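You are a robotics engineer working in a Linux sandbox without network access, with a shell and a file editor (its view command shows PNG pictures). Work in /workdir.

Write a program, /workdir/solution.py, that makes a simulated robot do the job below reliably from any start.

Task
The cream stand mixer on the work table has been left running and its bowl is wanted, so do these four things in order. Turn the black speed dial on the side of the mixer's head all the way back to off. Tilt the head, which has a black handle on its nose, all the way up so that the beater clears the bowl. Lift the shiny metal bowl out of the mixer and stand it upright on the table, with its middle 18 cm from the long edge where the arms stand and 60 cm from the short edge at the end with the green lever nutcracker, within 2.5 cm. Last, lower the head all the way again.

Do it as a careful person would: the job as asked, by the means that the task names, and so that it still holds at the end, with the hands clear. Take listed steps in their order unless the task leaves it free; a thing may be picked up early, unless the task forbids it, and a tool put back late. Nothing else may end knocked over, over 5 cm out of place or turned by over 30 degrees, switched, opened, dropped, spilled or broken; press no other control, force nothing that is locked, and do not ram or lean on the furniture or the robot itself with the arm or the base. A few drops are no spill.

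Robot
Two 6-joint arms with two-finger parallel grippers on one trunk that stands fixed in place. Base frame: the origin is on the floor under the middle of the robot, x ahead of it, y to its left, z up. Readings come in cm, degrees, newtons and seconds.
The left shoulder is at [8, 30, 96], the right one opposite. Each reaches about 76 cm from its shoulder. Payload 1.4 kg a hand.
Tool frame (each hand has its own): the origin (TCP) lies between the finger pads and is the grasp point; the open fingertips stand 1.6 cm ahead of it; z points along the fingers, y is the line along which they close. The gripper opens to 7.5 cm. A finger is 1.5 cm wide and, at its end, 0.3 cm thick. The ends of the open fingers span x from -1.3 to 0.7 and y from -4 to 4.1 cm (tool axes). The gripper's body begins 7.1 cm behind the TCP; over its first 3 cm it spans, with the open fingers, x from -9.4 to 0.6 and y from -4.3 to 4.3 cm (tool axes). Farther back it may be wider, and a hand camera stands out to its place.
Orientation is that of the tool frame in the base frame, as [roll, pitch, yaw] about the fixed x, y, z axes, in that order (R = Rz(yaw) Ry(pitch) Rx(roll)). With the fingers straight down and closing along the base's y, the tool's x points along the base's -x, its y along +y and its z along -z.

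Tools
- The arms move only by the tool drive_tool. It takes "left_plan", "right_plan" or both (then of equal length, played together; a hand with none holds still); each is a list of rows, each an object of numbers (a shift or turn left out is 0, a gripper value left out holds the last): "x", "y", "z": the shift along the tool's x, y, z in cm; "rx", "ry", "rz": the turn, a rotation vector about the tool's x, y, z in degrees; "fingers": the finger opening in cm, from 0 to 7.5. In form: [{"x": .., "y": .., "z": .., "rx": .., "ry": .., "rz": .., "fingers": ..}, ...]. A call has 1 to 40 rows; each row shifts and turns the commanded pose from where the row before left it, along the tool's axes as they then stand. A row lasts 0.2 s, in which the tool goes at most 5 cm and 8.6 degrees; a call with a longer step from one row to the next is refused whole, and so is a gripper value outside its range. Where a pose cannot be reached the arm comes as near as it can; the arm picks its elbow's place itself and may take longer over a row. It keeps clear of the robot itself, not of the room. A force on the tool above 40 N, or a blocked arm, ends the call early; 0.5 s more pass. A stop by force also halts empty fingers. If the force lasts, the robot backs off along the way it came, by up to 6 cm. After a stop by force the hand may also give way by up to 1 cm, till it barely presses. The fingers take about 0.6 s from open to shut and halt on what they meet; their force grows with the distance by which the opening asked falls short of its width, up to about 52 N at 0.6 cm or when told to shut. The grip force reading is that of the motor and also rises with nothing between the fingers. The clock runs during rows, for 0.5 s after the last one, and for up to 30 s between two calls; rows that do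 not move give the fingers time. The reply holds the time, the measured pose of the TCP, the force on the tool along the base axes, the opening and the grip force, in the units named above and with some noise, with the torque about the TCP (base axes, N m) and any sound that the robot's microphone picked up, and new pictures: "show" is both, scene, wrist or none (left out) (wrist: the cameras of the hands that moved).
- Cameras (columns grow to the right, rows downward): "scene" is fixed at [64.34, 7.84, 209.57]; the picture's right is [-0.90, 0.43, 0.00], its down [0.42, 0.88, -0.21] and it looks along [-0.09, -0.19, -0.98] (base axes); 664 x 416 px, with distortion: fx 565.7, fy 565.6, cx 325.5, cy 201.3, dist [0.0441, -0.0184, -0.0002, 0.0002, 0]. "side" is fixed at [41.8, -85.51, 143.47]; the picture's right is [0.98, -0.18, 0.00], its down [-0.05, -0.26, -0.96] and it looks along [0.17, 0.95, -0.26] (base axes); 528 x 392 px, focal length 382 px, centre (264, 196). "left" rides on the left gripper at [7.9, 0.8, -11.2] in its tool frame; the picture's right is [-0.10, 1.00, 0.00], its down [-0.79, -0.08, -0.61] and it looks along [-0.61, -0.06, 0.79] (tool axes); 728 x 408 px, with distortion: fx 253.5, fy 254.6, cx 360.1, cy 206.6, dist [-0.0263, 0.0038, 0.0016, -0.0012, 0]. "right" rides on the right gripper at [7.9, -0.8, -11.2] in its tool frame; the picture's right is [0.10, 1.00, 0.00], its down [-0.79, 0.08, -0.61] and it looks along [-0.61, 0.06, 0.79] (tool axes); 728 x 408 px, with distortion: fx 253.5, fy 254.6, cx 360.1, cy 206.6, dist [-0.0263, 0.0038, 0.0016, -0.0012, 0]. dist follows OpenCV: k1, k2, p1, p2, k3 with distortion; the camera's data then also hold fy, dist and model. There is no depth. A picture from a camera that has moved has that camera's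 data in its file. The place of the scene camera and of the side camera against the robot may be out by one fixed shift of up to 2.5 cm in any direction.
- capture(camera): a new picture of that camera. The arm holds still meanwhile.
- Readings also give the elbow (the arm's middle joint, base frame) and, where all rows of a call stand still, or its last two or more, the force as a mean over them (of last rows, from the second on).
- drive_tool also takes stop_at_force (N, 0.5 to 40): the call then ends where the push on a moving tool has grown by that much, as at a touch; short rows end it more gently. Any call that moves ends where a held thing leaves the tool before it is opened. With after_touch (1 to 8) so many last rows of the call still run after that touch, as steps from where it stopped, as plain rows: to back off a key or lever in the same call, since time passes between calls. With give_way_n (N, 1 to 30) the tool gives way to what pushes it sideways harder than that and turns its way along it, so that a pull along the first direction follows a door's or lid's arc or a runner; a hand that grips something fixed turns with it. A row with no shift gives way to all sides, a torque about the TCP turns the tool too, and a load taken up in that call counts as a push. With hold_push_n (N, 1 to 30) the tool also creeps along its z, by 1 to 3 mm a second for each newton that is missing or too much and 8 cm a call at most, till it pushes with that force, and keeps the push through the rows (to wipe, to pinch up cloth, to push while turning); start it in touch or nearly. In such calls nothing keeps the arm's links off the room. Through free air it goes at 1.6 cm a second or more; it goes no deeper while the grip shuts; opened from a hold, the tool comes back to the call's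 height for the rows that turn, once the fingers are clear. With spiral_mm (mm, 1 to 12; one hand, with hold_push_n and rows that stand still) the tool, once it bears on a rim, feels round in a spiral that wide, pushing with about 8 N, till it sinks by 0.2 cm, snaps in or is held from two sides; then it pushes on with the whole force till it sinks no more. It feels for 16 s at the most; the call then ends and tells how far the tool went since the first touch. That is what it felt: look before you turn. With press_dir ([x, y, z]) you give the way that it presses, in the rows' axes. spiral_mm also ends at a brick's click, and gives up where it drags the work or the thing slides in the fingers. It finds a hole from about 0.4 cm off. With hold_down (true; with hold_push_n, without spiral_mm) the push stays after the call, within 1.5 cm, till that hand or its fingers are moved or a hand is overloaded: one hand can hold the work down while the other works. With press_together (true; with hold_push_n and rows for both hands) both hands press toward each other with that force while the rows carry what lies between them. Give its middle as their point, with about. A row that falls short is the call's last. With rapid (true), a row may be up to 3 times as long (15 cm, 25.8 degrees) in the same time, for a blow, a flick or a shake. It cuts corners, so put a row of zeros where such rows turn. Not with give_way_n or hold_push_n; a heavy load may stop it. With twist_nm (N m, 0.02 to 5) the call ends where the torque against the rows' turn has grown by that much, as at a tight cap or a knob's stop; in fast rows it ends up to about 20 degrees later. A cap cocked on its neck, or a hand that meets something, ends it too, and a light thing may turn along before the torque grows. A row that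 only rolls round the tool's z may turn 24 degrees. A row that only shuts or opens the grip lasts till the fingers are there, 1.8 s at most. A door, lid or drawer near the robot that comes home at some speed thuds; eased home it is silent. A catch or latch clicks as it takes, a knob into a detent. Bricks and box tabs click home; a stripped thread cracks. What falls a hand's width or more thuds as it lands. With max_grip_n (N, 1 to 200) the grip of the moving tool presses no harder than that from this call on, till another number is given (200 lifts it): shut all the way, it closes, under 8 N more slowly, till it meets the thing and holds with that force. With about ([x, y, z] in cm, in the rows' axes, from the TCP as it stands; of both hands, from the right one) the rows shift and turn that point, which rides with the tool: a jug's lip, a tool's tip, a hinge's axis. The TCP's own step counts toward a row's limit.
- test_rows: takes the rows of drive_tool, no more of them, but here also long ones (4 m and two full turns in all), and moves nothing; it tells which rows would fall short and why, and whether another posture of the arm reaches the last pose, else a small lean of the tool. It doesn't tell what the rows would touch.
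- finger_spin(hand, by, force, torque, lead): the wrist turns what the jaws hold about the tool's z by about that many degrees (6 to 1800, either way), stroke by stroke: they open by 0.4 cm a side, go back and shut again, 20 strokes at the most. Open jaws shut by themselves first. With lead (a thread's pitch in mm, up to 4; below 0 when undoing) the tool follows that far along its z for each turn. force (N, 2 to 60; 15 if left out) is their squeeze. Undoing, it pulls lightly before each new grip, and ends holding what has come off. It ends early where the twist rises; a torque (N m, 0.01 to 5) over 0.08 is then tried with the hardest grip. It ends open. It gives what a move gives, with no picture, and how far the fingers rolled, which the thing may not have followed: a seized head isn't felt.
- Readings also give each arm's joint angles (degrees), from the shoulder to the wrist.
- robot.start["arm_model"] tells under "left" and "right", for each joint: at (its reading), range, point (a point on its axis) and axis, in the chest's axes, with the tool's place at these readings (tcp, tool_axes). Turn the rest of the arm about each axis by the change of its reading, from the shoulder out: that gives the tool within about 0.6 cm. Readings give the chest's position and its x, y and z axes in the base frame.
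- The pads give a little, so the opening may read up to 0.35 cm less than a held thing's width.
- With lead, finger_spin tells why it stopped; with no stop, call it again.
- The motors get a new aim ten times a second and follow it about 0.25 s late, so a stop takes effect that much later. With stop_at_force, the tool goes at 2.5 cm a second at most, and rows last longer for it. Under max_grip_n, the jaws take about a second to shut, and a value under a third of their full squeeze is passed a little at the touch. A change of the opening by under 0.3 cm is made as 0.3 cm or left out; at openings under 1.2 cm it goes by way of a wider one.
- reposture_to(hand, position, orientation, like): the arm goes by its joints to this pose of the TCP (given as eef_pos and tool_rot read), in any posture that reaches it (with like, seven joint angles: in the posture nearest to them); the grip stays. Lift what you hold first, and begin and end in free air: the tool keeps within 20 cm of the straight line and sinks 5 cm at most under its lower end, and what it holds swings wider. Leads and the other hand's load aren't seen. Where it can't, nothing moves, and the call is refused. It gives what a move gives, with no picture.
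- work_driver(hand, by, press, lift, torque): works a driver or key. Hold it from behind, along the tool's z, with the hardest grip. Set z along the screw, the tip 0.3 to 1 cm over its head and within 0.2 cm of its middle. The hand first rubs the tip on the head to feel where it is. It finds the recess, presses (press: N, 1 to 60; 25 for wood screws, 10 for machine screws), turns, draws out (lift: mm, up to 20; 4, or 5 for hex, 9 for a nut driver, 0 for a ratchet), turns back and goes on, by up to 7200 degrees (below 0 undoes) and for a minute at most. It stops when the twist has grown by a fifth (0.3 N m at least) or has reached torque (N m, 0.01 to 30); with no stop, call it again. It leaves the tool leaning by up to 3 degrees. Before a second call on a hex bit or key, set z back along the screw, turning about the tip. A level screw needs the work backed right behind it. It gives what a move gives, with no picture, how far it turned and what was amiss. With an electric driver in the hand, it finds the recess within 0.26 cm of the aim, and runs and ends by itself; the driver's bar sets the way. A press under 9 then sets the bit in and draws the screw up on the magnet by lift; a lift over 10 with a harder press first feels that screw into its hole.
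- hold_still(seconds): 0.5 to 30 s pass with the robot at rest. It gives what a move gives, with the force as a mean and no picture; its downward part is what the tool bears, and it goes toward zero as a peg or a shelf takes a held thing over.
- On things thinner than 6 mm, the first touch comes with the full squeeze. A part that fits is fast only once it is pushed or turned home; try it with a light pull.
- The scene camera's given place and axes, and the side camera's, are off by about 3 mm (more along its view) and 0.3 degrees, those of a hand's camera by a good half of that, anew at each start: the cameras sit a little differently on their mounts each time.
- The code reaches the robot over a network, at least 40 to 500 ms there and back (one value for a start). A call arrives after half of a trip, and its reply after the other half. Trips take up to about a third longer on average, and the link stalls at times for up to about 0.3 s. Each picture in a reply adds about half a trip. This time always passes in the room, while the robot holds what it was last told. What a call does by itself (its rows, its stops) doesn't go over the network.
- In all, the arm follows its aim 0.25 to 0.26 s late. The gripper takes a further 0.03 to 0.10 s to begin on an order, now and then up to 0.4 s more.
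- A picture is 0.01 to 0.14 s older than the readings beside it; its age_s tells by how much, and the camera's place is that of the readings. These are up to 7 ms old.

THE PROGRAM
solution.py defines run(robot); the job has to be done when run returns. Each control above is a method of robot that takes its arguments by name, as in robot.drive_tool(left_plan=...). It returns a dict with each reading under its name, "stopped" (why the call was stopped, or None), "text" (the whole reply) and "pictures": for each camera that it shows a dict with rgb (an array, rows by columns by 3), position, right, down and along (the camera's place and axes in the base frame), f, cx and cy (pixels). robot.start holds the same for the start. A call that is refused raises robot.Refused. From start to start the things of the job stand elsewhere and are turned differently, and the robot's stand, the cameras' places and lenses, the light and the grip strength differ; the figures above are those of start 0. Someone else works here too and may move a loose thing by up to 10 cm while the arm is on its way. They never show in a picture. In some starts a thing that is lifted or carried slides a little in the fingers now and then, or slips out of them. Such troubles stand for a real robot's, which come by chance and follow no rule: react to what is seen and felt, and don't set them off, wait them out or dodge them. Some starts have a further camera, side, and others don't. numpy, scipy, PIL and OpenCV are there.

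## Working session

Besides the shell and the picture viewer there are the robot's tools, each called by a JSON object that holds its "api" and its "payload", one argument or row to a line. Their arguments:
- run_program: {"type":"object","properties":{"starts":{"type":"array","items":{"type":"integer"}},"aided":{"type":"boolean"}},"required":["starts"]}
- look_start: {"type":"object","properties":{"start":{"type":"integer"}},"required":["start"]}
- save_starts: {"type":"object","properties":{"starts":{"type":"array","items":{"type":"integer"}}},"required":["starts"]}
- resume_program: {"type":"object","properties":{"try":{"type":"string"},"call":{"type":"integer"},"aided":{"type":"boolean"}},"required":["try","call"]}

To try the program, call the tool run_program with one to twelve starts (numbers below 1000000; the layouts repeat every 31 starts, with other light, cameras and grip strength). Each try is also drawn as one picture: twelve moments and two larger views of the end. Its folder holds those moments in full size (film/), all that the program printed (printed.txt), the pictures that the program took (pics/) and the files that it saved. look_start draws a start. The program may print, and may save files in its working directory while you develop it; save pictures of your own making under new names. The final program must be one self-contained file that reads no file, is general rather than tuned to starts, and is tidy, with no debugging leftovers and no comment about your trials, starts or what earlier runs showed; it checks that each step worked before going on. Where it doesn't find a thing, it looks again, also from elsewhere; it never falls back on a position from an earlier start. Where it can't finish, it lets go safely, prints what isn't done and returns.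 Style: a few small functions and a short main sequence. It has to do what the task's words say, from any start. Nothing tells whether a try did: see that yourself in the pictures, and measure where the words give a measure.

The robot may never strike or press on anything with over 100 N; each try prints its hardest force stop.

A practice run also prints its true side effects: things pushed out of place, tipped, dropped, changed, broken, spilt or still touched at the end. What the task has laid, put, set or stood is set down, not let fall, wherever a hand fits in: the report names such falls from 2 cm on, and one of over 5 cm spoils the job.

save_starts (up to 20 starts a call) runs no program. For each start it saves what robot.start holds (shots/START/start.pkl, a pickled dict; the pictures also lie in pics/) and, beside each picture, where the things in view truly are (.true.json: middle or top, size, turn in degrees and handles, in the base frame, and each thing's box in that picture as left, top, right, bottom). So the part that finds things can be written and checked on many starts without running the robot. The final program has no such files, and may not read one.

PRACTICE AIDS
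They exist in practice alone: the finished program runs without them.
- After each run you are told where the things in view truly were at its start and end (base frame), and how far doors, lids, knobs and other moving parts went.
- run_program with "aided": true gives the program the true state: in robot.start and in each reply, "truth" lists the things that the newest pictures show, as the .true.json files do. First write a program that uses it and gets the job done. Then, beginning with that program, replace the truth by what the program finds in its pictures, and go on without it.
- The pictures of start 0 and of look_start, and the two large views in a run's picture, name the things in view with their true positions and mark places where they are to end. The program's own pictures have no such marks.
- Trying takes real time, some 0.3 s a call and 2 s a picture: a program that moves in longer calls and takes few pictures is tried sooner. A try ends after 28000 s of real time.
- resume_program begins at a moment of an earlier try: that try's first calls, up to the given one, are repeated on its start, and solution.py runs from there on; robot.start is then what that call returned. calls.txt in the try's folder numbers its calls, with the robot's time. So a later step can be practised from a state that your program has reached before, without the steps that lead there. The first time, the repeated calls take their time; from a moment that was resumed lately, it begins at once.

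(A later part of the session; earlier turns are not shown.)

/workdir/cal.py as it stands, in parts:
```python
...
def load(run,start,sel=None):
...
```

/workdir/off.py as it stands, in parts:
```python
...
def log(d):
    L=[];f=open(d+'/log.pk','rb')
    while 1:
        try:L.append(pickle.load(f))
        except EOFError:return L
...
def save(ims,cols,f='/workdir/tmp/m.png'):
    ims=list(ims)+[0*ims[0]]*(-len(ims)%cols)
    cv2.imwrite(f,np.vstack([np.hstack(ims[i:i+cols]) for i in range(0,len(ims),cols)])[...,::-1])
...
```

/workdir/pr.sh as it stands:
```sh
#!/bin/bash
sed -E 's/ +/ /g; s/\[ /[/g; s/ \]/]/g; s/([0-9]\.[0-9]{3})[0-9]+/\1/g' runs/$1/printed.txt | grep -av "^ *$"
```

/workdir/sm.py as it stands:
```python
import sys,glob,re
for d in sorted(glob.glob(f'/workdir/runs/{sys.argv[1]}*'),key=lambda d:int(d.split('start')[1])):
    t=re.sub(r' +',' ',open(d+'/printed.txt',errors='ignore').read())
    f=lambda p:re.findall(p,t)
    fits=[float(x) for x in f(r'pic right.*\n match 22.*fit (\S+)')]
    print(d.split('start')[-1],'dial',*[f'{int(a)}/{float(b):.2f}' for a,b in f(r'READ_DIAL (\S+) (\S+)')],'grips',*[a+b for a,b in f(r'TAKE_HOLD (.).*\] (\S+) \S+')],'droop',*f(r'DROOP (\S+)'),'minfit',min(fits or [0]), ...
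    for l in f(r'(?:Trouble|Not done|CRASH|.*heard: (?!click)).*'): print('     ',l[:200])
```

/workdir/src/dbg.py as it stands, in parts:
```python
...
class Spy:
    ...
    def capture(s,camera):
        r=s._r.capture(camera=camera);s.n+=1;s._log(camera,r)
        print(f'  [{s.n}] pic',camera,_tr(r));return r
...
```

{"api": "run_program", "payload": {
  "starts": [4,11,5,22,23,24,25,26],
  "aided": true
}}

```text
start 4: the program ran to its end; ended at 227 s after 119 calls; force stops 0; side effects: none; picture: runs/016_start4/film.png
truly, at the start (base frame, cm): stand mixer speed dial middle [69.9, -30.1, 108.8], turned to 60.0 degrees (shut 0.0, open 120.0); stand mixer head middle [69.8, -19.6, 108.6], turned to -0.0 degrees (shut 0.0, open 50.0); mixer bowl middle [62.8, -15.2, 91.6], turned -135.0 degrees; stand mixer beater middle [64.1, -14.0, 93.1], turned to 2952.6 degrees (shut 0.0, open 180.0); stand mixer middle [69.0, -18.9, 91.2], turned -135.0 degrees; daisy head middle [80.5, 20.6, 80.7], turned -50.0 degrees; daisy head middle [84.0, 27.1, 80.7], turned -90.0 degrees
truly, at the end (base frame, cm): stand mixer speed dial middle [69.9, -30.1, 108.8], turned to 0.0 degrees (shut 0.0, open 120.0); stand mixer head middle [69.8, -19.6, 108.6], turned to -0.0 degrees (shut 0.0, open 50.0); mixer bowl middle [64.3, 18.4, 87.5], turned -149.0 degrees; stand mixer beater middle [64.1, -13.9, 93.1], turned to 19945.2 degrees (shut 0.0, open 180.0); stand mixer middle [69.0, -18.9, 91.2], turned -135.0 degrees
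truly, parts that move: stand mixer speed dial turns from 0 (shut) to 120 (open) degrees: 60 at the start, -0 to 60 on the way, 0 at the end; stand mixer head turns from 0 (shut) to 50 (open) degrees: -0 at the start, -0 to 50 on the way, -0 at the end; stand mixer beater turns from 0 (shut) to 180 (open) degrees: 2952.6 at the start, 2952.6 to 19945.2 on the way, 19945.2 at the end; typewriter Z key slides from 0 (shut) to 12 (open) mm: -0 at the start, -0 to -0 on the way, -0 at the end; typewriter A key slides from 0 (shut) to 12 (open) mm: -0 at the start, -0 to -0 on the way, -0 at the end; typewriter X key slides from 0 (shut) to 12 (open) mm: -0 at the start, -0 to -0 on the way, -0 at the end; typewriter S key slides from 0 (shut) to 12 (open) mm: -0 at the start, -0 to -0 on the way, -0 at the end; typewriter C key slides from 0 (shut) to 12 (open) mm: -0 at the start, -0 to -0 on the way, -0 at the end

start 11: the program ran to its end; ended at 235 s after 119 calls; force stops 0; side effects: none; picture: runs/016_start11/film.png
truly, at the start (base frame, cm): stand mixer speed dial middle [69.9, -20.5, 108.8], turned to 60.0 degrees (shut 0.0, open 120.0); stand mixer head middle [69.8, -10.0, 108.6], turned to -0.0 degrees (shut 0.0, open 50.0); mixer bowl middle [62.8, -5.6, 91.6], turned -135.0 degrees; work table top [90.0, -35.0, 80.0], turned -90.0 degrees; stand mixer beater middle [64.1, -4.4, 93.1], turned to 2952.6 degrees (shut 0.0, open 180.0); stand mixer middle [69.0, -9.3, 91.2], turned -135.0 degrees; daisy head middle [80.5, 30.2, 80.7], turned -50.0 degrees; daisy head middle [82.0, 17.2, 80.7], turned 30.0 degrees
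truly, at the end (base frame, cm): stand mixer speed dial middle [69.9, -20.5, 108.8], turned to 0.0 degrees (shut 0.0, open 120.0); stand mixer head middle [69.8, -10.0, 108.6], turned to -0.0 degrees (shut 0.0, open 50.0); mixer bowl middle [63.9, 18.4, 87.5], turned -148.0 degrees; work table top [90.0, -35.0, 80.0], turned -90.0 degrees; stand mixer beater middle [64.0, -4.4, 93.1], turned to 20478.0 degrees (shut 0.0, open 180.0); stand mixer middle [69.0, -9.3, 91.2], turned -135.0 degrees
truly, parts that move: stand mixer speed dial turns from 0 (shut) to 120 (open) degrees: 60 at the start, -0 to 60 on the way, 0 at the end; stand mixer head turns from 0 (shut) to 50 (open) degrees: -0 at the start, -0 to 50 on the way, -0 at the end; stand mixer beater turns from 0 (shut) to 180 (open) degrees: 2952.6 at the start, 2952.6 to 20478 on the way, 20478 at the end; typewriter Z key slides from 0 (shut) to 12 (open) mm: -0 at the start, -0 to -0 on the way, -0 at the end; typewriter A key slides from 0 (shut) to 12 (open) mm: -0 at the start, -0 to -0 on the way, -0 at the end; typewriter Q key slides from 0 (shut) to 12 (open) mm: -0 at the start, -0 to -0 on the way, -0 at the end; typewriter X key slides from 0 (shut) to 12 (open) mm: -0 at the start, -0 to -0 on the way, -0 at the end; typewriter 1 key slides from 0 (shut) to 12 (open) mm: -0 at the start, -0 to -0 on the way, -0 at the end

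start 5: the program ran to its end; ended at 220 s after 121 calls; force stops 0; side effects: none; picture: runs/016_start5/film.png
truly, at the start (base frame, cm): stand mixer speed dial middle [69.9, -8.5, 108.8], turned to 60.0 degrees (shut 0.0, open 120.0); stand mixer head middle [69.8, 2.0, 108.6], turned to -0.0 degrees (shut 0.0, open 50.0); mixer bowl middle [62.8, 6.4, 91.6], turned -135.0 degrees; work table top [90.0, -25.0, 80.0], turned -90.0 degrees; stand mixer beater middle [64.1, 7.6, 93.1], turned to 2952.6 degrees (shut 0.0, open 180.0); daisy head middle [82.0, 29.2, 80.7], turned 30.0 degrees; daisy head middle [80.5, 42.2, 80.7], turned -50.0 degrees; stand mixer middle [69.0, 2.7, 91.2], turned -135.0 degrees
truly, at the end (base frame, cm): stand mixer speed dial middle [69.9, -8.5, 108.8], turned to 0.0 degrees (shut 0.0, open 120.0); stand mixer head middle [69.8, 2.0, 108.6], turned to -0.0 degrees (shut 0.0, open 50.0); mixer bowl middle [64.2, 28.7, 87.5], turned -134.0 degrees; work table top [90.0, -25.0, 80.0], turned -90.0 degrees; stand mixer beater middle [64.1, 7.6, 93.1], turned to 20204.4 degrees (shut 0.0, open 180.0); stand mixer middle [69.0, 2.7, 91.2], turned -135.0 degrees
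truly, parts that move: stand mixer speed dial turns from 0 (shut) to 120 (open) degrees: 60 at the start, -0 to 60 on the way, 0 at the end; stand mixer head turns from 0 (shut) to 50 (open) degrees: -0 at the start, -0 to 50 on the way, -0 at the end; stand mixer beater turns from 0 (shut) to 180 (open) degrees: 2952.6 at the start, 2952.6 to 20204.4 on the way, 20204.4 at the end; typewriter Z key slides from 0 (shut) to 12 (open) mm: -0 at the start, -0 to -0 on the way, -0 at the end; typewriter A key slides from 0 (shut) to 12 (open) mm: -0 at the start, -0 to -0 on the way, -0 at the end; typewriter Q key slides from 0 (shut) to 12 (open) mm: -0 at the start, -0 to -0 on the way, -0 at the end; flower press crank turns from 0 (shut) to 1800 (open) degrees: 0 at the start, 0 to 0 on the way, 0 at the end

start 22: the program ran to its end; ended at 233 s after 121 calls; force stops 0; side effects: none; picture: runs/016_start22/film.png
truly, at the start (base frame, cm): stand mixer speed dial middle [69.9, -27.6, 108.8], turned to 60.0 degrees (shut 0.0, open 120.0); stand mixer head middle [69.8, -17.1, 108.6], turned to -0.0 degrees (shut 0.0, open 50.0); mixer bowl middle [62.8, -12.7, 91.6], turned -135.0 degrees; stand mixer beater middle [64.1, -11.5, 93.1], turned to 2952.6 degrees (shut 0.0, open 180.0); stand mixer middle [69.0, -16.4, 91.2], turned -135.0 degrees; daisy head middle [80.5, 23.1, 80.7], turned -50.0 degrees; daisy head middle [84.0, 29.6, 80.7], turned -90.0 degrees
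truly, at the end (base frame, cm): stand mixer speed dial middle [69.9, -27.6, 108.8], turned to 0.0 degrees (shut 0.0, open 120.0); stand mixer head middle [69.8, -17.1, 108.6], turned to -0.0 degrees (shut 0.0, open 50.0); mixer bowl middle [64.1, 24.0, 87.5], turned -151.0 degrees; stand mixer beater middle [64.1, -11.5, 93.1], turned to 20967.6 degrees (shut 0.0, open 180.0); stand mixer middle [69.0, -16.4, 91.2], turned -135.0 degrees
truly, parts that move: stand mixer speed dial turns from 0 (shut) to 120 (open) degrees: 60 at the start, -0 to 60.2 on the way, 0 at the end; stand mixer head turns from 0 (shut) to 50 (open) degrees: -0 at the start, -0 to 50 on the way, -0 at the end; stand mixer beater turns from 0 (shut) to 180 (open) degrees: 2952.6 at the start, 2952.6 to 20967.6 on the way, 20967.6 at the end; typewriter Z key slides from 0 (shut) to 12 (open) mm: -0 at the start, -0 to -0 on the way, -0 at the end; typewriter X key slides from 0 (shut) to 12 (open) mm: -0 at the start, -0 to -0 on the way, -0 at the end; typewriter A key slides from 0 (shut) to 12 (open) mm: -0 at the start, -0 to -0 on the way, -0 at the end; typewriter S key slides from 0 (shut) to 12 (open) mm: -0 at the start, -0 to -0 on the way, -0 at the end; typewriter C key slides from 0 (shut) to 12 (open) mm: -0 at the start, -0 to -0 on the way, -0 at the end

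start 23: the program ran to its end; ended at 283 s after 122 calls; force stops 0; side effects: none; picture: runs/016_start23/film.png
truly, at the start (base frame, cm): stand mixer speed dial middle [69.9, -26.6, 108.8], turned to 60.0 degrees (shut 0.0, open 120.0); stand mixer head middle [69.8, -16.1, 108.6], turned to -0.0 degrees (shut 0.0, open 50.0); mixer bowl middle [62.8, -11.7, 91.6], turned -135.0 degrees; work table top [90.0, -30.0, 80.0], turned -90.0 degrees; stand mixer beater middle [64.1, -10.5, 93.1], turned to 2967.0 degrees (shut 0.0, open 180.0); stand mixer middle [69.0, -15.4, 91.2], turned -135.0 degrees; daisy head middle [80.5, 24.1, 80.7], turned -50.0 degrees
truly, at the end (base frame, cm): stand mixer speed dial middle [69.9, -26.6, 108.8], turned to 0.0 degrees (shut 0.0, open 120.0); stand mixer head middle [69.8, -16.1, 108.6], turned to -0.0 degrees (shut 0.0, open 50.0); mixer bowl middle [64.2, 23.7, 87.5], turned -151.0 degrees; work table top [90.0, -30.0, 80.0], turned -90.0 degrees; stand mixer beater middle [64.1, -10.5, 93.1], turned to 23833.2 degrees (shut 0.0, open 180.0); stand mixer middle [69.0, -15.4, 91.2], turned -135.0 degrees
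truly, parts that move: stand mixer speed dial turns from 0 (shut) to 120 (open) degrees: 60 at the start, -0 to 60.1 on the way, 0 at the end; stand mixer head turns from 0 (shut) to 50 (open) degrees: -0 at the start, -0 to 50 on the way, -0 at the end; stand mixer beater turns from 0 (shut) to 180 (open) degrees: 2967 at the start, 2967 to 23833.2 on the way, 23833.2 at the end; typewriter Z key slides from 0 (shut) to 12 (open) mm: -0 at the start, -0 to -0 on the way, -0 at the end; typewriter A key slides from 0 (shut) to 12 (open) mm: -0 at the start, -0 to -0 on the way, -0 at the end; typewriter X key slides from 0 (shut) to 12 (open) mm: -0 at the start, -0 to -0 on the way, -0 at the end; typewriter S key slides from 0 (shut) to 12 (open) mm: -0 at the start, -0 to -0 on the way, -0 at the end; typewriter C key slides from 0 (shut) to 12 (open) mm: -0 at the start, -0 to -0 on the way, -0 at the end

start 24: the program ran to its end; ended at 223 s after 115 calls; force stops 0; side effects: none; picture: runs/016_start24/film.png
truly, at the start (base frame, cm): stand mixer speed dial middle [69.9, -29.3, 108.8], turned to 60.0 degrees (shut 0.0, open 120.0); stand mixer head middle [69.8, -18.8, 108.6], turned to -0.0 degrees (shut 0.0, open 50.0); mixer bowl middle [62.8, -14.4, 91.6], turned -135.0 degrees; work table top [90.0, -35.0, 80.0], turned -90.0 degrees; stand mixer beater middle [64.1, -13.2, 93.1], turned to 2952.6 degrees (shut 0.0, open 180.0); stand mixer middle [69.0, -18.1, 91.2], turned -135.0 degrees; daisy head middle [80.5, 21.4, 80.7], turned -50.0 degrees; daisy head middle [84.0, 27.9, 80.7], turned -90.0 degrees
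truly, at the end (base frame, cm): stand mixer speed dial middle [69.9, -29.3, 108.8], turned to 0.0 degrees (shut 0.0, open 120.0); stand mixer head middle [69.8, -18.8, 108.6], turned to -0.0 degrees (shut 0.0, open 50.0); mixer bowl middle [63.9, 18.6, 87.5], turned -153.0 degrees; work table top [90.0, -35.0, 80.0], turned -90.0 degrees; stand mixer beater middle [64.1, -13.1, 93.1], turned to 21075.6 degrees (shut 0.0, open 180.0); stand mixer middle [69.0, -18.1, 91.2], turned -135.0 degrees
truly, parts that move: stand mixer speed dial turns from 0 (shut) to 120 (open) degrees: 60 at the start, -0 to 60 on the way, 0 at the end; stand mixer head turns from 0 (shut) to 50 (open) degrees: -0 at the start, -0 to 50 on the way, -0 at the end; stand mixer beater turns from 0 (shut) to 180 (open) degrees: 2952.6 at the start, 2952.6 to 21075.6 on the way, 21075.6 at the end; typewriter Z key slides from 0 (shut) to 12 (open) mm: -0 at the start, -0 to -0 on the way, -0 at the end; typewriter A key slides from 0 (shut) to 12 (open) mm: -0 at the start, -0 to -0 on the way, -0 at the end; typewriter X key slides from 0 (shut) to 12 (open) mm: -0 at the start, -0 to -0 on the way, -0 at the end; typewriter Q key slides from 0 (shut) to 12 (open) mm: -0 at the start, -0 to -0 on the way, -0 at the end; typewriter S key slides from 0 (shut) to 12 (open) mm: -0 at the start, -0 to -0 on the way, -0 at the end

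start 25: the program ran to its end; ended at 283 s after 116 calls; force stops 0; side effects: mixer bowl tipped; picture: runs/016_start25/film.png
truly, at the start (base frame, cm): stand mixer speed dial middle [69.9, -18.1, 108.8], turned to 60.0 degrees (shut 0.0, open 120.0); stand mixer head middle [69.8, -7.6, 108.6], turned to -0.0 degrees (shut 0.0, open 50.0); mixer bowl middle [62.8, -3.2, 91.6], turned -135.0 degrees; work table top [90.0, -35.0, 80.0], turned -90.0 degrees; stand mixer beater middle [64.1, -2.0, 93.1], turned to 2952.6 degrees (shut 0.0, open 180.0); stand mixer middle [69.0, -6.9, 91.2], turned -135.0 degrees; daisy head middle [80.5, 32.6, 80.7], turned -50.0 degrees; daisy head middle [82.0, 19.6, 80.7], turned 30.0 degrees
truly, at the end (base frame, cm): stand mixer speed dial middle [74.2, -22.4, 110.6], turned to 0.0 degrees (shut 0.0, open 120.0); stand mixer head middle [75.8, -13.7, 116.2], turned to 49.9 degrees (shut 0.0, open 50.0); mixer bowl middle [83.7, 1.3, 7.1], turned -126.0 degrees; work table top [90.0, -35.0, 80.0], turned -90.0 degrees; stand mixer beater middle [63.8, -1.7, 112.4], turned to 22753.2 degrees (shut 0.0, open 180.0); stand mixer middle [69.0, -6.9, 91.2], turned -135.0 degrees
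truly, parts that move: stand mixer speed dial turns from 0 (shut) to 120 (open) degrees: 60 at the start, -0 to 60 on the way, 0 at the end; stand mixer head turns from 0 (shut) to 50 (open) degrees: -0 at the start, -0 to 50 on the way, 49.9 at the end; stand mixer beater turns from 0 (shut) to 180 (open) degrees: 2952.6 at the start, 2952.6 to 22753.2 on the way, 22753.2 at the end; typewriter Z key slides from 0 (shut) to 12 (open) mm: -0 at the start, -0 to -0 on the way, -0 at the end; typewriter A key slides from 0 (shut) to 12 (open) mm: -0 at the start, -0 to -0 on the way, -0 at the end; typewriter Q key slides from 0 (shut) to 12 (open) mm: -0 at the start, -0 to -0 on the way, -0 at the end; flower press crank turns from 0 (shut) to 1800 (open) degrees: 0 at the start, 0 to 0 on the way, 0 at the end

start 26: the program ran to its end; ended at 218 s after 114 calls; force stops 0; side effects: none; picture: runs/016_start26/film.png
truly, at the start (base frame, cm): stand mixer speed dial middle [69.9, -27.4, 108.8], turned to 60.0 degrees (shut 0.0, open 120.0); stand mixer head middle [69.8, -16.9, 108.6], turned to -0.0 degrees (shut 0.0, open 50.0); mixer bowl middle [62.8, -12.5, 91.6], turned -135.0 degrees; work table top [90.0, -40.0, 80.0], turned -90.0 degrees; stand mixer beater middle [64.1, -11.3, 93.1], turned to 2952.6 degrees (shut 0.0, open 180.0); stand mixer middle [69.0, -16.2, 91.2], turned -135.0 degrees; daisy head middle [80.5, 23.3, 80.7], turned -50.0 degrees; daisy head middle [84.0, 29.8, 80.7], turned -90.0 degrees
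truly, at the end (base frame, cm): stand mixer speed dial middle [69.9, -27.4, 108.8], turned to 0.0 degrees (shut 0.0, open 120.0); stand mixer head middle [69.8, -16.9, 108.6], turned to -0.0 degrees (shut 0.0, open 50.0); mixer bowl middle [64.2, 14.2, 87.5], turned -150.0 degrees; work table top [90.0, -40.0, 80.0], turned -90.0 degrees; stand mixer beater middle [64.1, -11.3, 93.1], turned to 20240.4 degrees (shut 0.0, open 180.0); stand mixer middle [69.0, -16.2, 91.2], turned -135.0 degrees
truly, parts that move: stand mixer speed dial turns from 0 (shut) to 120 (open) degrees: 60 at the start, -0 to 60.3 on the way, 0 at the end; stand mixer head turns from 0 (shut) to 50 (open) degrees: -0 at the start, -0 to 50 on the way, -0 at the end; stand mixer beater turns from 0 (shut) to 180 (open) degrees: 2952.6 at the start, 2952.6 to 20240.4 on the way, 20240.4 at the end; typewriter Z key slides from 0 (shut) to 12 (open) mm: -0 at the start, -0 to -0 on the way, -0 at the end; typewriter A key slides from 0 (shut) to 12 (open) mm: -0 at the start, -0 to -0 on the way, -0 at the end; typewriter X key slides from 0 (shut) to 12 (open) mm: -0 at the start, -0 to -0 on the way, -0 at the end; typewriter Q key slides from 0 (shut) to 12 (open) mm: -0 at the start, -0 to -0 on the way, -0 at the end; typewriter S key slides from 0 (shut) to 12 (open) mm: -0 at the start, -0 to -0 on the way, -0 at the end
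```

```bash
cd /workdir && python3 sm.py 016; ./pr.sh 016_start25 | sed -n '/Done: tilt/,$p' | cut -c1-260 | head -48
```

```text
4 dial 55/0.87 0/0.84 grips r3.15 r1.61 r0.78 r1.5 droop 0.8 minfit 0.227 0.204 miss 1.6 0.1 0.3 0.3 top 50.0 t 219 | head -0.0; bowl [ 22.5 -24.8 -0. ] yaw -14.0 tilt 0 ERR 1.7 1.1
5 dial 56/0.85 3/0.81 grips r3.16 r1.72 r0.78 r1.64 droop 0.5 minfit 0.251 0.19 miss 1.4 0.3 0.1 0.1 top 49.9 t 212 | head -0.0; bowl [ 15. -16.8 -0. ] yaw 1.0 tilt 0 ERR 1.5 0.4
11 dial 57/0.85 1/0.76 grips r3.17 r1.73 r0.76 r1.76 droop -0.1 minfit 0.247 0.192 miss 1.1 0.2 0.5 0.5 top 50.0 t 226 | head -0.0; bowl [ 15.9 -17.7 -0. ] yaw -13.0 tilt 0 ERR 1.9 0.8
22 dial 57/0.87 0/0.76 grips r3.17 r1.69 r0.78 r1.69 droop -0.1 minfit 0.232 0.173 miss 1.3 0.1 0.2 0.2 top 50.0 t 225 | head -0.0; bowl [ 24.7 -26.7 -0. ] yaw -16.0 tilt 0 ERR 1.3 0.7
23 dial 55/0.86 2/0.79 grips r3.17 r1.72 r0.79 r1.8 droop 0.7 minfit 0.244 0.229 miss 1.6 0.2 0.5 0.5 top 50.0 t 274 | head -0.0; bowl [ 23.6 -26. -0. ] yaw -16.0 tilt 0 ERR 1.5 0.9
24 dial 56/0.87 2/0.76 grips r3.15 r1.68 r0.78 r1.68 droop -0.8 minfit 0.221 0.13 miss 0.3 0.6 0.6 top 50.0 t 214 | head -0.0; bowl [ 22.2 -24. -0. ] yaw -18.0 tilt 0 ERR 1.8 0.8
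25 dial 57/0.82 0/0.76 grips r3.17 r1.64 r0.77 droop 0.3 minfit 0.242 0.036 miss top 50.0 t 266 | head 49.9; bowl [-11.2 -17.9 -80.4] yaw 9.0 tilt 43 ERR 26.4 26.2
      Trouble: the bowl is not seen standing upright
       [94] r 216 at [ 44.8 -16.8 112.7] err [ 0.2 0.1 -0.1] [0 1 0] F [ 3 3 -1] w 5.51 q [ 13 -21 140 -30 63 -59] heard: thud, thud
      Trouble: the bowl is not seen standing upright
      Trouble: the bowl is not seen standing upright
      Trouble: the bowl is not seen standing upright
      Trouble: the bowl is not seen standing upright
      Not done: stand the bowl on the table; lower the head; see that the bowl is still in its place
26 dial 57/0.87 1/0.76 grips r3.17 r1.66 r0.78 r1.69 droop 0.2 minfit 0.249 0.144 miss 0.1 0.1 0.1 top 50.0 t 210 | head -0.0; bowl [ 17.5 -19.8 -0. ] yaw -15.0 tilt 0 ERR 1.1 0.7
Done: tilt the head up
 [57] r 129 at [44. -17.9 113.1] err [0.3 -0.3 -0.] [0 1 0] F [5 1 3] w 5.44 q [10 -24 140 -27 58 -58] 
 [58] pic scene head 50.0
 match 15 [63.7 -2. 81.] d [0. -0.1 0.] [0. 0. 0.] fit 0.222
 match 15 [63.7 -2. 81.] d [0.1 -0.1 0.] [0. 0. -0.1] fit 0.223
 [59] pic left head 50.0
 match 7 [59. -1.6 78.5] d [-3.5 1.2 0.1] [-0. 0. -1.2] fit 0.053
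 match 7 [63. -3.6 82.4] d [0.3 -0.7 -0.] [0. -0. 0.4] fit 0.219
WATCH_BOWL [0. 0. 4.] 0.0 miss 22.3
 [60] r 143 at [41.3 -10.7 104.7] err [0.1 -0.4 0.] [0 0 0] F [-3 -1 -1] w 5.44 q [20 -14 127 1 66 -11] 
 [61] r 144 at [48. -17.3 99.4] err [-0.3 0.1 -0.3] [0 1 0] F [-7 0 0] w 5.44 q [5 1 124 -6 52 -18] 
 [62] r 146 at [48. -17.3 99.4] err [-0.3 0.1 -0.3] [0 1 0] F [-4 0 -1] w 5.44 q [5 1 123 -6 52 -18] 
 [63] pic right head 50.0
 match 22 [65. -1.4 81.4] d [1.5 0. -0.3] [-0.4 -0.4 -1.8] fit 0.26
 [64] r 150 at [52.9 -13. 96.7] err [-0.4 -0.3 -0.2] [0 1 0] F [-6 -2 0] w 5.44 q [11 14 116 -14 59 -14] 
 [65] pic right head 50.0
 match 22 [64.8 -1. 81.3] d [-0.1 0.4 0.1] [0.6 -0.2 0.4] fit 0.267
 [66] r 154 at [54.7 -10.8 95.6] err [-0.5 -0.2 0.] [0 0 0] F [-7 -2 0] w 5.44 q [14 20 112 -18 61 -13] 
 [67] pic right head 50.0
 match 22 [64.8 -0.9 81.4] d [0.1 0.1 0.1] [0.2 -0. -0.1] fit 0.265
 [68] r 157 at [56.1 -9.5 94.9] err [-0.4 -0.3 0.] [0 0 0] F [-6 -2 0] w 5.44 q [15 24 108 -18 62 -12] 
 [69] r 158 at [56.2 -9.3 94.7] err [-0.5 -0.3 -0.3] [0 1 0] F [-4 -2 0] w 5.44 q [15 24 108 -18 62 -12] 
 [70] r 160 at [56.3 -9.3 95.] err [-0.5 -0.4 -1.6] [-1 3 0] F [1 0 -1] w 5.44 q [15 24 108 -18 62 -12] 
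 [71] r 162 at [56.3 -9.2 95.] err [-0.5 -0.3 -1.6] [-1 3 0] F [-2 -1 0] w 0.77 q [15 24 108 -18 62 -12] 
TAKE_HOLD right [0.07 0.04 0.06] [-0. 0. 0.] 0.77 60.1
 [72] r 164 at [55.8 -9.6 96.9] err [-1.7 -0.8 -8.7] [-5 15 -2] F [5 2 -6] w 0.77 q [14 21 110 -21 61 -10] 
 [73] pic right head 50.0; bowl [0.3 -0.4 6.] yaw -1.0 tilt 3
 match 7 [65.1 -0.4 88.2] d [0.6 0.6 0.4] [0.4 0.8 -0.1] fit 0.231
DROOP 0.3
 [74] r 170 at [55.3 2. 102.1] err [-0.3 -1.3 -3.4] [-4 5 -1] F [-8 -5 -3] w 0.95 q [30 24 104 -29 76 -6] 
 [75] r 172 at [55.2 2.1 101.9] err [1. -1.1 1.9] [0 -4 -2] F [2 0 4] w 0.95 q [30 24 104 -29 76 -5] 
 [76] r 174 at [55. 2.2 101.7] err [2.6 -0.5 6.4] [4 -11 -3] F [-2 -3 5] w 0.95 q [30 24 104 -29 76 -5] 
 [77] r 175 at [54.8 2.3 101.3] err [4.3 0.5 10.3] [8 -18 -2] F [-2 -4 10] w 0.97 q [30 24 104 -29 75 -5] 
 [78] r 180 at [57.3 13. 100.7] err [-0.8 -0.6 -4.5] [-4 6 0] F [-3 -3 -1] w 0.95 q [38 42 77 -19 83 -2] 
 [79] r 182 at [57.5 12.8 100.5] err [-0.6 0.4 0.3] [1 1 1] F [0 0 2] w 0.95 q [38 42 77 -19 83 -2] 
 [80] r 183 at [57.4 12.8 100.2] err [0.2 1.2 4.5] [5 -4 1] F [-1 0 4] w 0.95 q [38 42 77 -19 83 -2] 
 [81] r 185 at [57.4 12.8 100.1] err [1.2 2.3 8.4] [10 -10 1] F [-4 -1 7] w 0.95 q [38 42 78 -21 83 -3] 
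 [82] r 188 at [57. 15.7 100.6] err [-0.1 -0.7 -1.2] [-3 1 -1] F [-6 -7 -2] w 0.97 q [46 46 73 -24 106 4] 
 [83] r 191 at [57.1 15.6 100.3] err [0.9 0.4 6.4] [5 -7 -1] F [-2 0 5] w 0.97 q [45 47 73 -24 105 4] 
 [84] r 193 at [56.8 15.9 99.8] err [3. 1.9 13.] [13 -16 -2] F [-1 0 12] w 0.97 q [46 47 74 -25 105 4] 
 [85] r 195 at [56.8 15.8 99.5] err [5.2 4.6 18.7] [20 -24 -1] F [-3 -2 15] w 0.97 q [45 47 74 -25 105 4] 
 [86] r 198 at [57.3 15.8 100.2] err [1.7 1.1 9.7] [10 -11 -1] F [-2 -2 7] w 0.97 q [45 47 72 -22 105 4] 
SET_DOWN asked [14.5 -16.2 0.] felt [13.7 -20.3 12.4]
 [87] pic left head 49.9; bowl [14.7 -13.9 2.] yaw -17.0 tilt 39
 match 7 [63.1 17.7 79.] d [-1.5 -1.1 0.] [0.2 -0.3 10.6] fit 0.061
 [88] pic left head 49.9; bowl [14.7 -13.9 2.] yaw -17.0 tilt 39
 match 7 [63.8 18.1 79.] d [-0.8 -0.7 -0.] [0.2 -0.3 9.5] fit 0.057
 [89] pic left head 49.9; bowl [14.7 -13.9 2.] yaw -17.0 tilt 39
```

View /workdir/runs/016_start25/film.png

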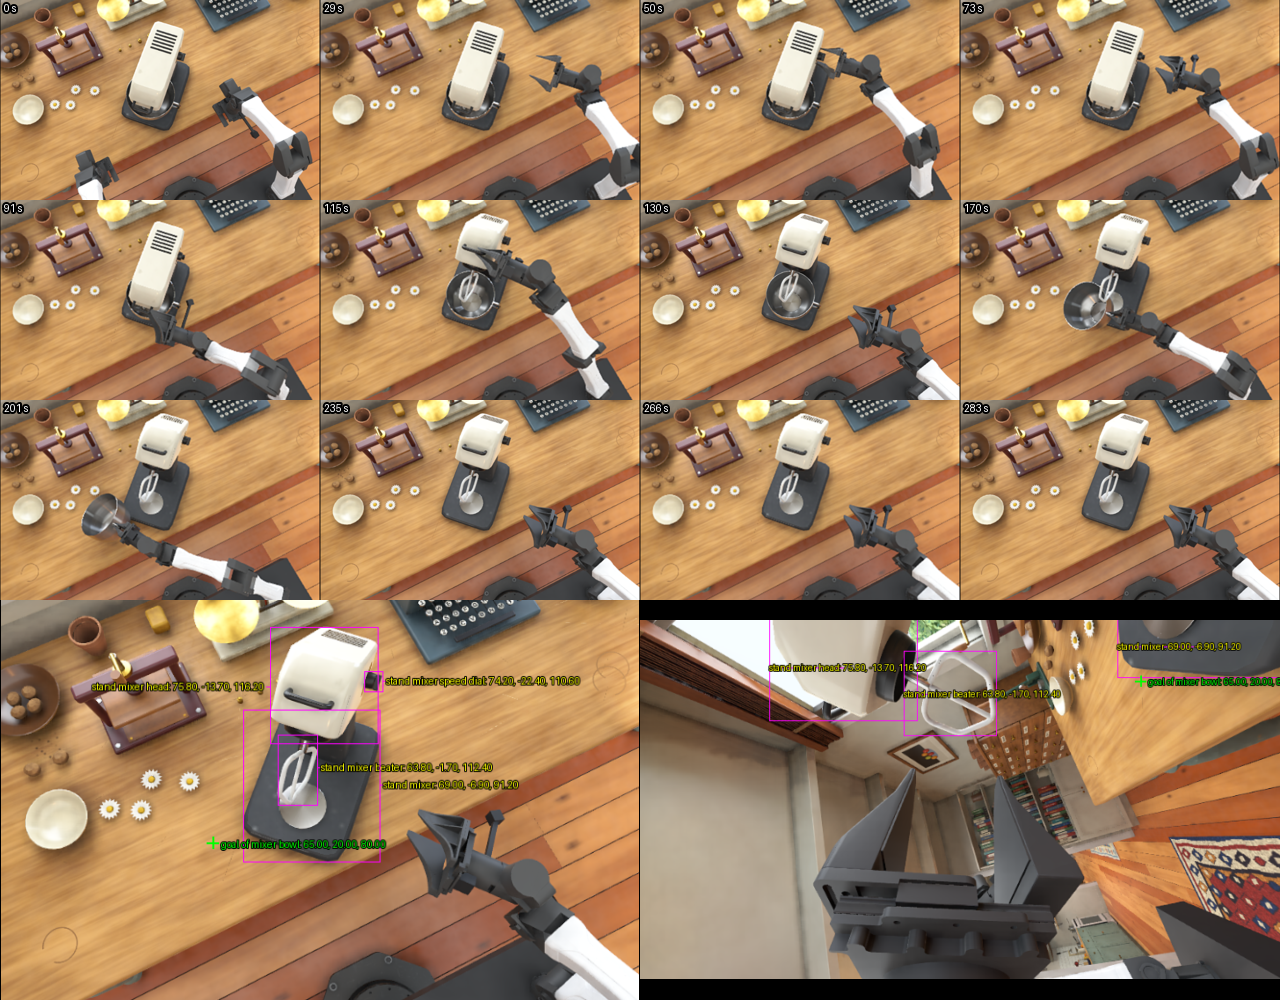

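```bash
cd /workdir && sed -n '70,78p' runs/016_start25/calls.txt | cut -c1-300; cat > solution.py <<'E'
import pickle
def run(robot):
    print(robot.start['text'])
    L=[]
    for c in ('right','left','scene'):
        r=robot.capture(camera=c);L.append(r)
        print(c,[t for t in r['truth'] if t['name']=='mixer bowl'])
    pickle.dump((robot.start,L),open('caps.pk','wb'))
E
```

```text
70 159.8 s drive_tool
71 161.5 s drive_tool
72 164.1 s drive_tool
73 164.6 s capture
74 169.6 s drive_tool
75 171.6 s drive_tool
76 173.5 s drive_tool
77 175.3 s drive_tool
78 179.7 s drive_tool
```

{"api": "resume_program", "payload": {
  "try": "016_start25",
  "call": 74,
  "aided": true
}}

```text
start 25: the program ran to its end; ended at 172 s after 3 calls; force stops 0; side effects: mixer bowl is still touched; picture: runs/017_start25/film.png
truly, at the start (base frame, cm): stand mixer speed dial middle [69.9, -18.1, 108.8], turned to 60.0 degrees (shut 0.0, open 120.0); stand mixer head middle [69.8, -7.6, 108.6], turned to -0.0 degrees (shut 0.0, open 50.0); mixer bowl middle [62.8, -3.2, 91.6], turned -135.0 degrees; work table top [90.0, -35.0, 80.0], turned -90.0 degrees; stand mixer beater middle [64.1, -2.0, 93.1], turned to 2952.6 degrees (shut 0.0, open 180.0); stand mixer middle [69.0, -6.9, 91.2], turned -135.0 degrees; daisy head middle [80.5, 32.6, 80.7], turned -50.0 degrees; daisy head middle [82.0, 19.6, 80.7], turned 30.0 degrees
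truly, at the end (base frame, cm): stand mixer speed dial middle [74.2, -22.4, 110.6], turned to 0.0 degrees (shut 0.0, open 120.0); stand mixer head middle [75.8, -13.7, 116.2], turned to 50.0 degrees (shut 0.0, open 50.0); mixer bowl middle [61.9, 5.9, 92.6], turned -139.0 degrees; work table top [90.0, -35.0, 80.0], turned -90.0 degrees; stand mixer beater middle [63.8, -1.7, 112.4], turned to 22753.2 degrees (shut 0.0, open 180.0); stand mixer middle [69.0, -6.9, 91.2], turned -135.0 degrees; daisy head middle [82.0, 19.6, 80.7], turned 30.0 degrees; daisy head middle [80.5, 32.6, 80.7], turned -50.0 degrees
truly, parts that move: stand mixer speed dial turns from 0 (shut) to 120 (open) degrees: 60 at the start, -0 to 60 on the way, 0 at the end; stand mixer head turns from 0 (shut) to 50 (open) degrees: -0 at the start, -0 to 50 on the way, 50 at the end; stand mixer beater turns from 0 (shut) to 180 (open) degrees: 2952.6 at the start, 2952.6 to 22753.2 on the way, 22753.2 at the end; typewriter Z key slides from 0 (shut) to 12 (open) mm: -0 at the start, -0 to -0 on the way, -0 at the end; typewriter A key slides from 0 (shut) to 12 (open) mm: -0 at the start, -0 to -0 on the way, -0 at the end; typewriter Q key slides from 0 (shut) to 12 (open) mm: -0 at the start, -0 to -0 on the way, -0 at the end
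t: 169.6
left_eef_pos: [30.78, 44.09, 111.88]
left_tool_rot: [179.8, 29.0, 173.0]
left_force: [-1.7, -1.6, -2.2]
left_wrist_torque: [0.02, -0.04, -0.02]
left_gripper_width: 0.0
left_gripper_force: 42.7
left_joint angles: [-35.3, -2.7, 0.0, 75.4, 84.8, 71.1, -38.4]
left_elbow: [6.6, 30.41, 122.39]
right_eef_pos: [55.29, 1.95, 102.08]
right_tool_rot: [-157.1, 81.2, -113.4]
right_force: [-7.6, -5.3, -4.4]
right_wrist_torque: [-0.12, -0.15, -0.01]
right_gripper_width: 0.95
right_gripper_force: 60.3
right_joint angles: [29.5, 24.2, 0.0, 103.5, -29.3, 76.1, -5.5]
right_elbow: [17.19, -23.71, 120.12]
right joints allow a turn about the tool's z of: [120.0, -110.0]
chest position: [0.02, -0.0, 96.01]
chest axes: [[1.0, 0.0, -0.0001], [0.0, 1.0, 0.0], [0.0001, 0.0, 1.0]]
right [{'name': 'mixer bowl', 'centre': [61.9, 5.9, 92.6], 'size': [23.7, 20.0, 15.0], 'yaw': -139.0, 'tilt': 23, 'foot_top_z': [80.0, 105.3], 'handles': [[54.4, 0.1, 99.0]]}]
left [{'name': 'mixer bowl', 'centre': [61.9, 5.9, 92.6], 'size': [23.7, 20.0, 15.0], 'yaw': -139.0, 'tilt': 23, 'foot_top_z': [80.0, 105.3], 'handles': [[54.4, 0.1, 99.0]]}]
scene [{'name': 'mixer bowl', 'centre': [61.9, 5.9, 92.6], 'size': [23.7, 20.0, 15.0], 'yaw': -139.0, 'tilt': 23, 'foot_top_z': [80.0, 105.3], 'handles': [[54.4, 0.1, 99.0]]}]
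```

```bash
cd /workdir && cat > t24.py <<'E'
from off import *
st,L=pickle.load(open('runs/017_start25/caps.pk','rb'))
lg={e[0]:e for e in log('runs/016_start25')}
a=lg[73][2]['pictures']['right']['rgb'];b=L[0]['pictures']['right']['rgb']
c=L[1]['pictures']['left']['rgb'];d=lg[87][2]['pictures']['left']['rgb']
z=lambda im:cv2.resize(im[0:204,364:728],None,fx=2,fy=2,interpolation=cv2.INTER_CUBIC)
save([a,b,z(c),z(d)],2)
for n in (73,87): print([t for t in lg[n][2]['truth'] if t['name']=='mixer bowl'])
E
python3 t24.py
```

```text
[{'name': 'mixer bowl', 'centre': [62.9, -2.7, 93.6], 'size': [23.7, 20.0, 15.0], 'yaw': -136.0, 'tilt': 3, 'foot_top_z': [85.4, 101.7], 'handles': [[54.9, -10.6, 95.6]]}]
[{'name': 'mixer bowl', 'centre': [62.0, 17.4, 89.5], 'size': [23.7, 20.0, 15.0], 'yaw': -152.0, 'tilt': 39, 'foot_top_z': [75.7, 103.3], 'handles': [[55.5, 14.2, 98.4]]}]
```

View /workdir/tmp/m.png

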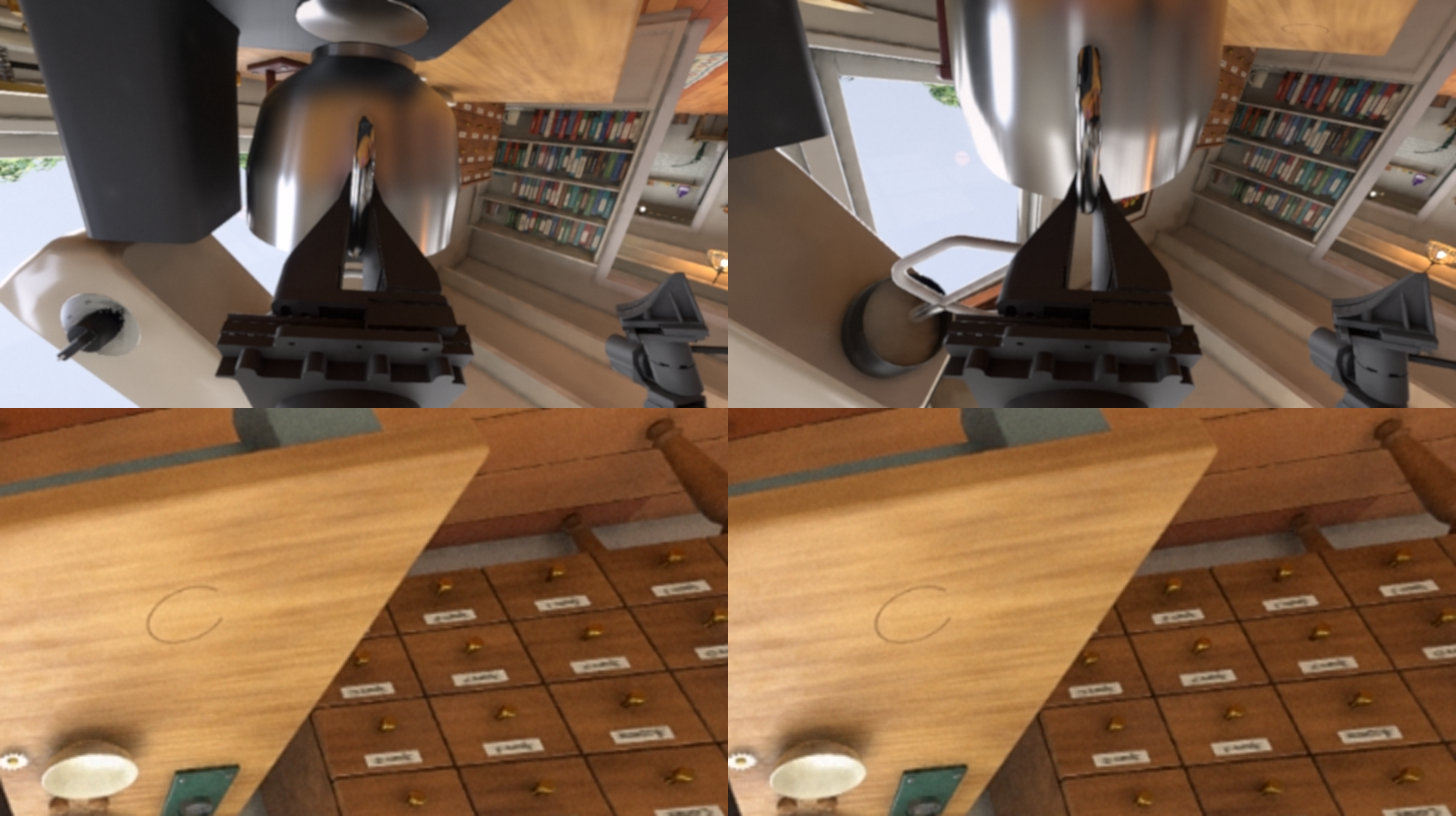

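```bash
cd /workdir && for d in runs/0*; do echo $d $(grep -ah -m2 -E "^(BOWL_GRIP|RIM)" $d/solution.py | cut -c1-90); done | awk 'NF>1' | sort -u -k2 ; for s in 4 6 7 9 11 12 15 16 20; do echo $s $(./pr.sh 015_start$s | grep -a -B2 DROOP | grep -a "pic right" | head -4 | sed -E 's/.*bowl//'); done; python3 - <<'E'
from off import *
st,L=pickle.load(open('runs/017_start25/caps.pk','rb'))
print([t for t in L[2]['truth'] if 'beater' in t['name']])
E
```

```text
runs/014_start18 BOWL_GRIP = tool([0, 11.4, 10.2], -90, 23) # so deep that the bowl's wall rests on the fi
runs/009_start2 BOWL_GRIP = tool([0, 12.2, 11.3], -90, 25)
4 [0.6 -0.1 6.4] yaw 0.0 tilt 3 [10.3 -6. 6.4] yaw 0.0 tilt 3 [16.2 -17.1 4.8] yaw 0.0 tilt 3 [23.8 -25. 1.5] yaw 0.0 tilt 3
6 [-0.1 -0.5 6.2] yaw -2.0 tilt 2 [9.6 -6.7 6.2] yaw -1.0 tilt 3 [15.6 -18. 5.4] yaw -1.0 tilt 3 [22.7 -25.8 2.2] yaw -1.0 tilt 3
7 [0.5 -0.2 5.9] yaw -1.0 tilt 3 [9.4 -7.3 6.2] yaw -1.0 tilt 3 [15.4 -18. 5.] yaw 0.0 tilt 3 [15.5 -17.7 0.7] yaw 0.0 tilt 2
9 [0.3 -0.5 6.2] yaw -1.0 tilt 3 [9.1 -6.9 5.8] yaw 0.0 tilt 3 [15. -17.9 4.9] yaw 0.0 tilt 3 [16.1 -19.1 1.] yaw 0.0 tilt 2
11 [-0. -0.6 6.4] yaw -1.0 tilt 3 [9.2 -7.3 5.7] yaw 0.0 tilt 3 [15. -18.2 4.7] yaw 0.0 tilt 3 [16.1 -19.3 1.] yaw 0.0 tilt 2
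12 [0.3 -0.6 6.2] yaw -1.0 tilt 3 [9.8 -6.7 6.2] yaw 0.0 tilt 3 [15.5 -18. 5.2] yaw 0.0 tilt 3 [27.2 -30.7 1.5] yaw 0.0 tilt 3
15 [0.1 -0.2 6.2] yaw 0.0 tilt 3 [8.8 -6.7 5.7] yaw 0.0 tilt 3 [14.4 -17.6 4.4] yaw 0.0 tilt 3 [17.1 -20.6 1.] yaw 0.0 tilt 3
16 [0.3 -0.5 6.2] yaw -1.0 tilt 3 [9.2 -6.9 5.9] yaw -1.0 tilt 3 [15.6 -18. 4.9] yaw 0.0 tilt 3 [15.4 -17.6 0.5] yaw -1.0 tilt 2
20 [0.3 -0.4 6.7] yaw -1.0 tilt 3 [9.2 -6.9 6.2] yaw 0.0 tilt 3 [15. -17.9 5.] yaw 0.0 tilt 3 [16.3 -19. 1.2] yaw 0.0 tilt 2
[{'name': 'stand mixer beater', 'centre': [63.8, -1.7, 112.4], 'moves': 'turns', 'axis': [0.54, -0.54, 0.64], 'pivot': [66.8, -4.7, 116.1], 'now': 22753.2, 'shut_open': [0.0, 180.0]}]
```

```bash
cd /workdir && cat > solution.py <<'E'
def run(robot):
    for i in range(9):
        r=robot.drive_tool(right_plan=[{}],show='wrist')
        t=[t for t in r['truth'] if t['name']=='mixer bowl'][0]
        print(r['t'],r['right_eef_pos'],r['right_tool_rot'][1],r['right_gripper_width'],r['right_gripper_force'],r['right_force'],t['centre'],t['tilt'],t['handles'],r['stopped'])
E
```

```text
(no output)
```

{"api": "resume_program", "payload": {
  "try": "016_start25",
  "call": 72,
  "aided": true
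}}

```text
start 25: the program ran to its end; ended at 177 s after 9 calls; force stops 0; side effects: mixer bowl is still touched; picture: runs/018_start25/film.png
truly, at the start (base frame, cm): stand mixer speed dial middle [69.9, -18.1, 108.8], turned to 60.0 degrees (shut 0.0, open 120.0); stand mixer head middle [69.8, -7.6, 108.6], turned to -0.0 degrees (shut 0.0, open 50.0); mixer bowl middle [62.8, -3.2, 91.6], turned -135.0 degrees; work table top [90.0, -35.0, 80.0], turned -90.0 degrees; stand mixer beater middle [64.1, -2.0, 93.1], turned to 2952.6 degrees (shut 0.0, open 180.0); stand mixer middle [69.0, -6.9, 91.2], turned -135.0 degrees; daisy head middle [80.5, 32.6, 80.7], turned -50.0 degrees; daisy head middle [82.0, 19.6, 80.7], turned 30.0 degrees
truly, at the end (base frame, cm): stand mixer speed dial middle [74.2, -22.4, 110.6], turned to 0.0 degrees (shut 0.0, open 120.0); stand mixer head middle [75.8, -13.7, 116.2], turned to 50.0 degrees (shut 0.0, open 50.0); mixer bowl middle [62.9, -2.7, 93.6], turned -136.0 degrees; work table top [90.0, -35.0, 80.0], turned -90.0 degrees; stand mixer middle [69.0, -6.9, 91.2], turned -135.0 degrees; stand mixer beater middle [63.8, -1.7, 112.4], turned to 22753.2 degrees (shut 0.0, open 180.0); daisy head middle [82.0, 19.6, 80.7], turned 30.0 degrees; 50 gram weight middle [96.0, -10.9, 81.4], turned -90.0 degrees; 20 gram weight middle [96.0, -5.4, 81.0], turned -90.0 degrees; 100 gram weight middle [96.0, -16.4, 81.8], turned -90.0 degrees; 20 gram weight middle [96.0, 0.1, 81.0], turned -90.0 degrees; 200 gram weight middle [96.0, -21.9, 82.2], turned -90.0 degrees
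truly, parts that move: stand mixer speed dial turns from 0 (shut) to 120 (open) degrees: 60 at the start, -0 to 60 on the way, 0 at the end; stand mixer head turns from 0 (shut) to 50 (open) degrees: -0 at the start, -0 to 50 on the way, 50 at the end; stand mixer beater turns from 0 (shut) to 180 (open) degrees: 2952.6 at the start, 2952.6 to 22753.2 on the way, 22753.2 at the end; typewriter Z key slides from 0 (shut) to 12 (open) mm: -0 at the start, -0 to -0 on the way, -0 at the end; typewriter A key slides from 0 (shut) to 12 (open) mm: -0 at the start, -0 to -0 on the way, -0 at the end; typewriter Q key slides from 0 (shut) to 12 (open) mm: -0 at the start, -0 to -0 on the way, -0 at the end
165.3 [55.85, -9.61, 96.92] 72.2 0.77 59.7 [3.3, 0.8, -7.7] [62.9, -2.7, 93.6] 3 [[54.9, -10.6, 95.6]] None
166.7 [55.85, -9.61, 96.92] 72.2 0.77 60.3 [2.6, 1.4, -6.7] [62.9, -2.7, 93.6] 3 [[54.9, -10.6, 95.6]] None
168.0 [55.85, -9.61, 96.92] 72.2 0.77 60.5 [2.7, 0.9, -7.1] [62.9, -2.7, 93.6] 3 [[54.9, -10.6, 95.6]] None
169.4 [55.85, -9.61, 96.92] 72.2 0.77 59.9 [1.9, 2.5, -5.9] [62.9, -2.7, 93.6] 3 [[54.9, -10.6, 95.6]] None
170.7 [55.85, -9.61, 96.92] 72.2 0.77 60.3 [2.2, 1.0, -7.2] [62.9, -2.7, 93.6] 3 [[54.9, -10.6, 95.6]] None
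172.1 [55.85, -9.61, 96.92] 72.2 0.77 60.2 [2.5, 1.0, -8.0] [62.9, -2.7, 93.6] 3 [[54.9, -10.6, 95.6]] None
173.5 [55.85, -9.61, 96.92] 72.2 0.77 59.9 [2.3, 1.5, -8.1] [62.9, -2.7, 93.6] 3 [[54.9, -10.6, 95.6]] None
174.8 [55.85, -9.61, 96.92] 72.2 0.77 60.0 [2.8, 2.2, -7.1] [62.9, -2.7, 93.6] 3 [[54.9, -10.6, 95.6]] None
176.2 [55.85, -9.61, 96.92] 72.2 0.77 60.2 [3.0, 1.4, -7.3] [62.9, -2.7, 93.6] 3 [[54.9, -10.6, 95.6]] None
```

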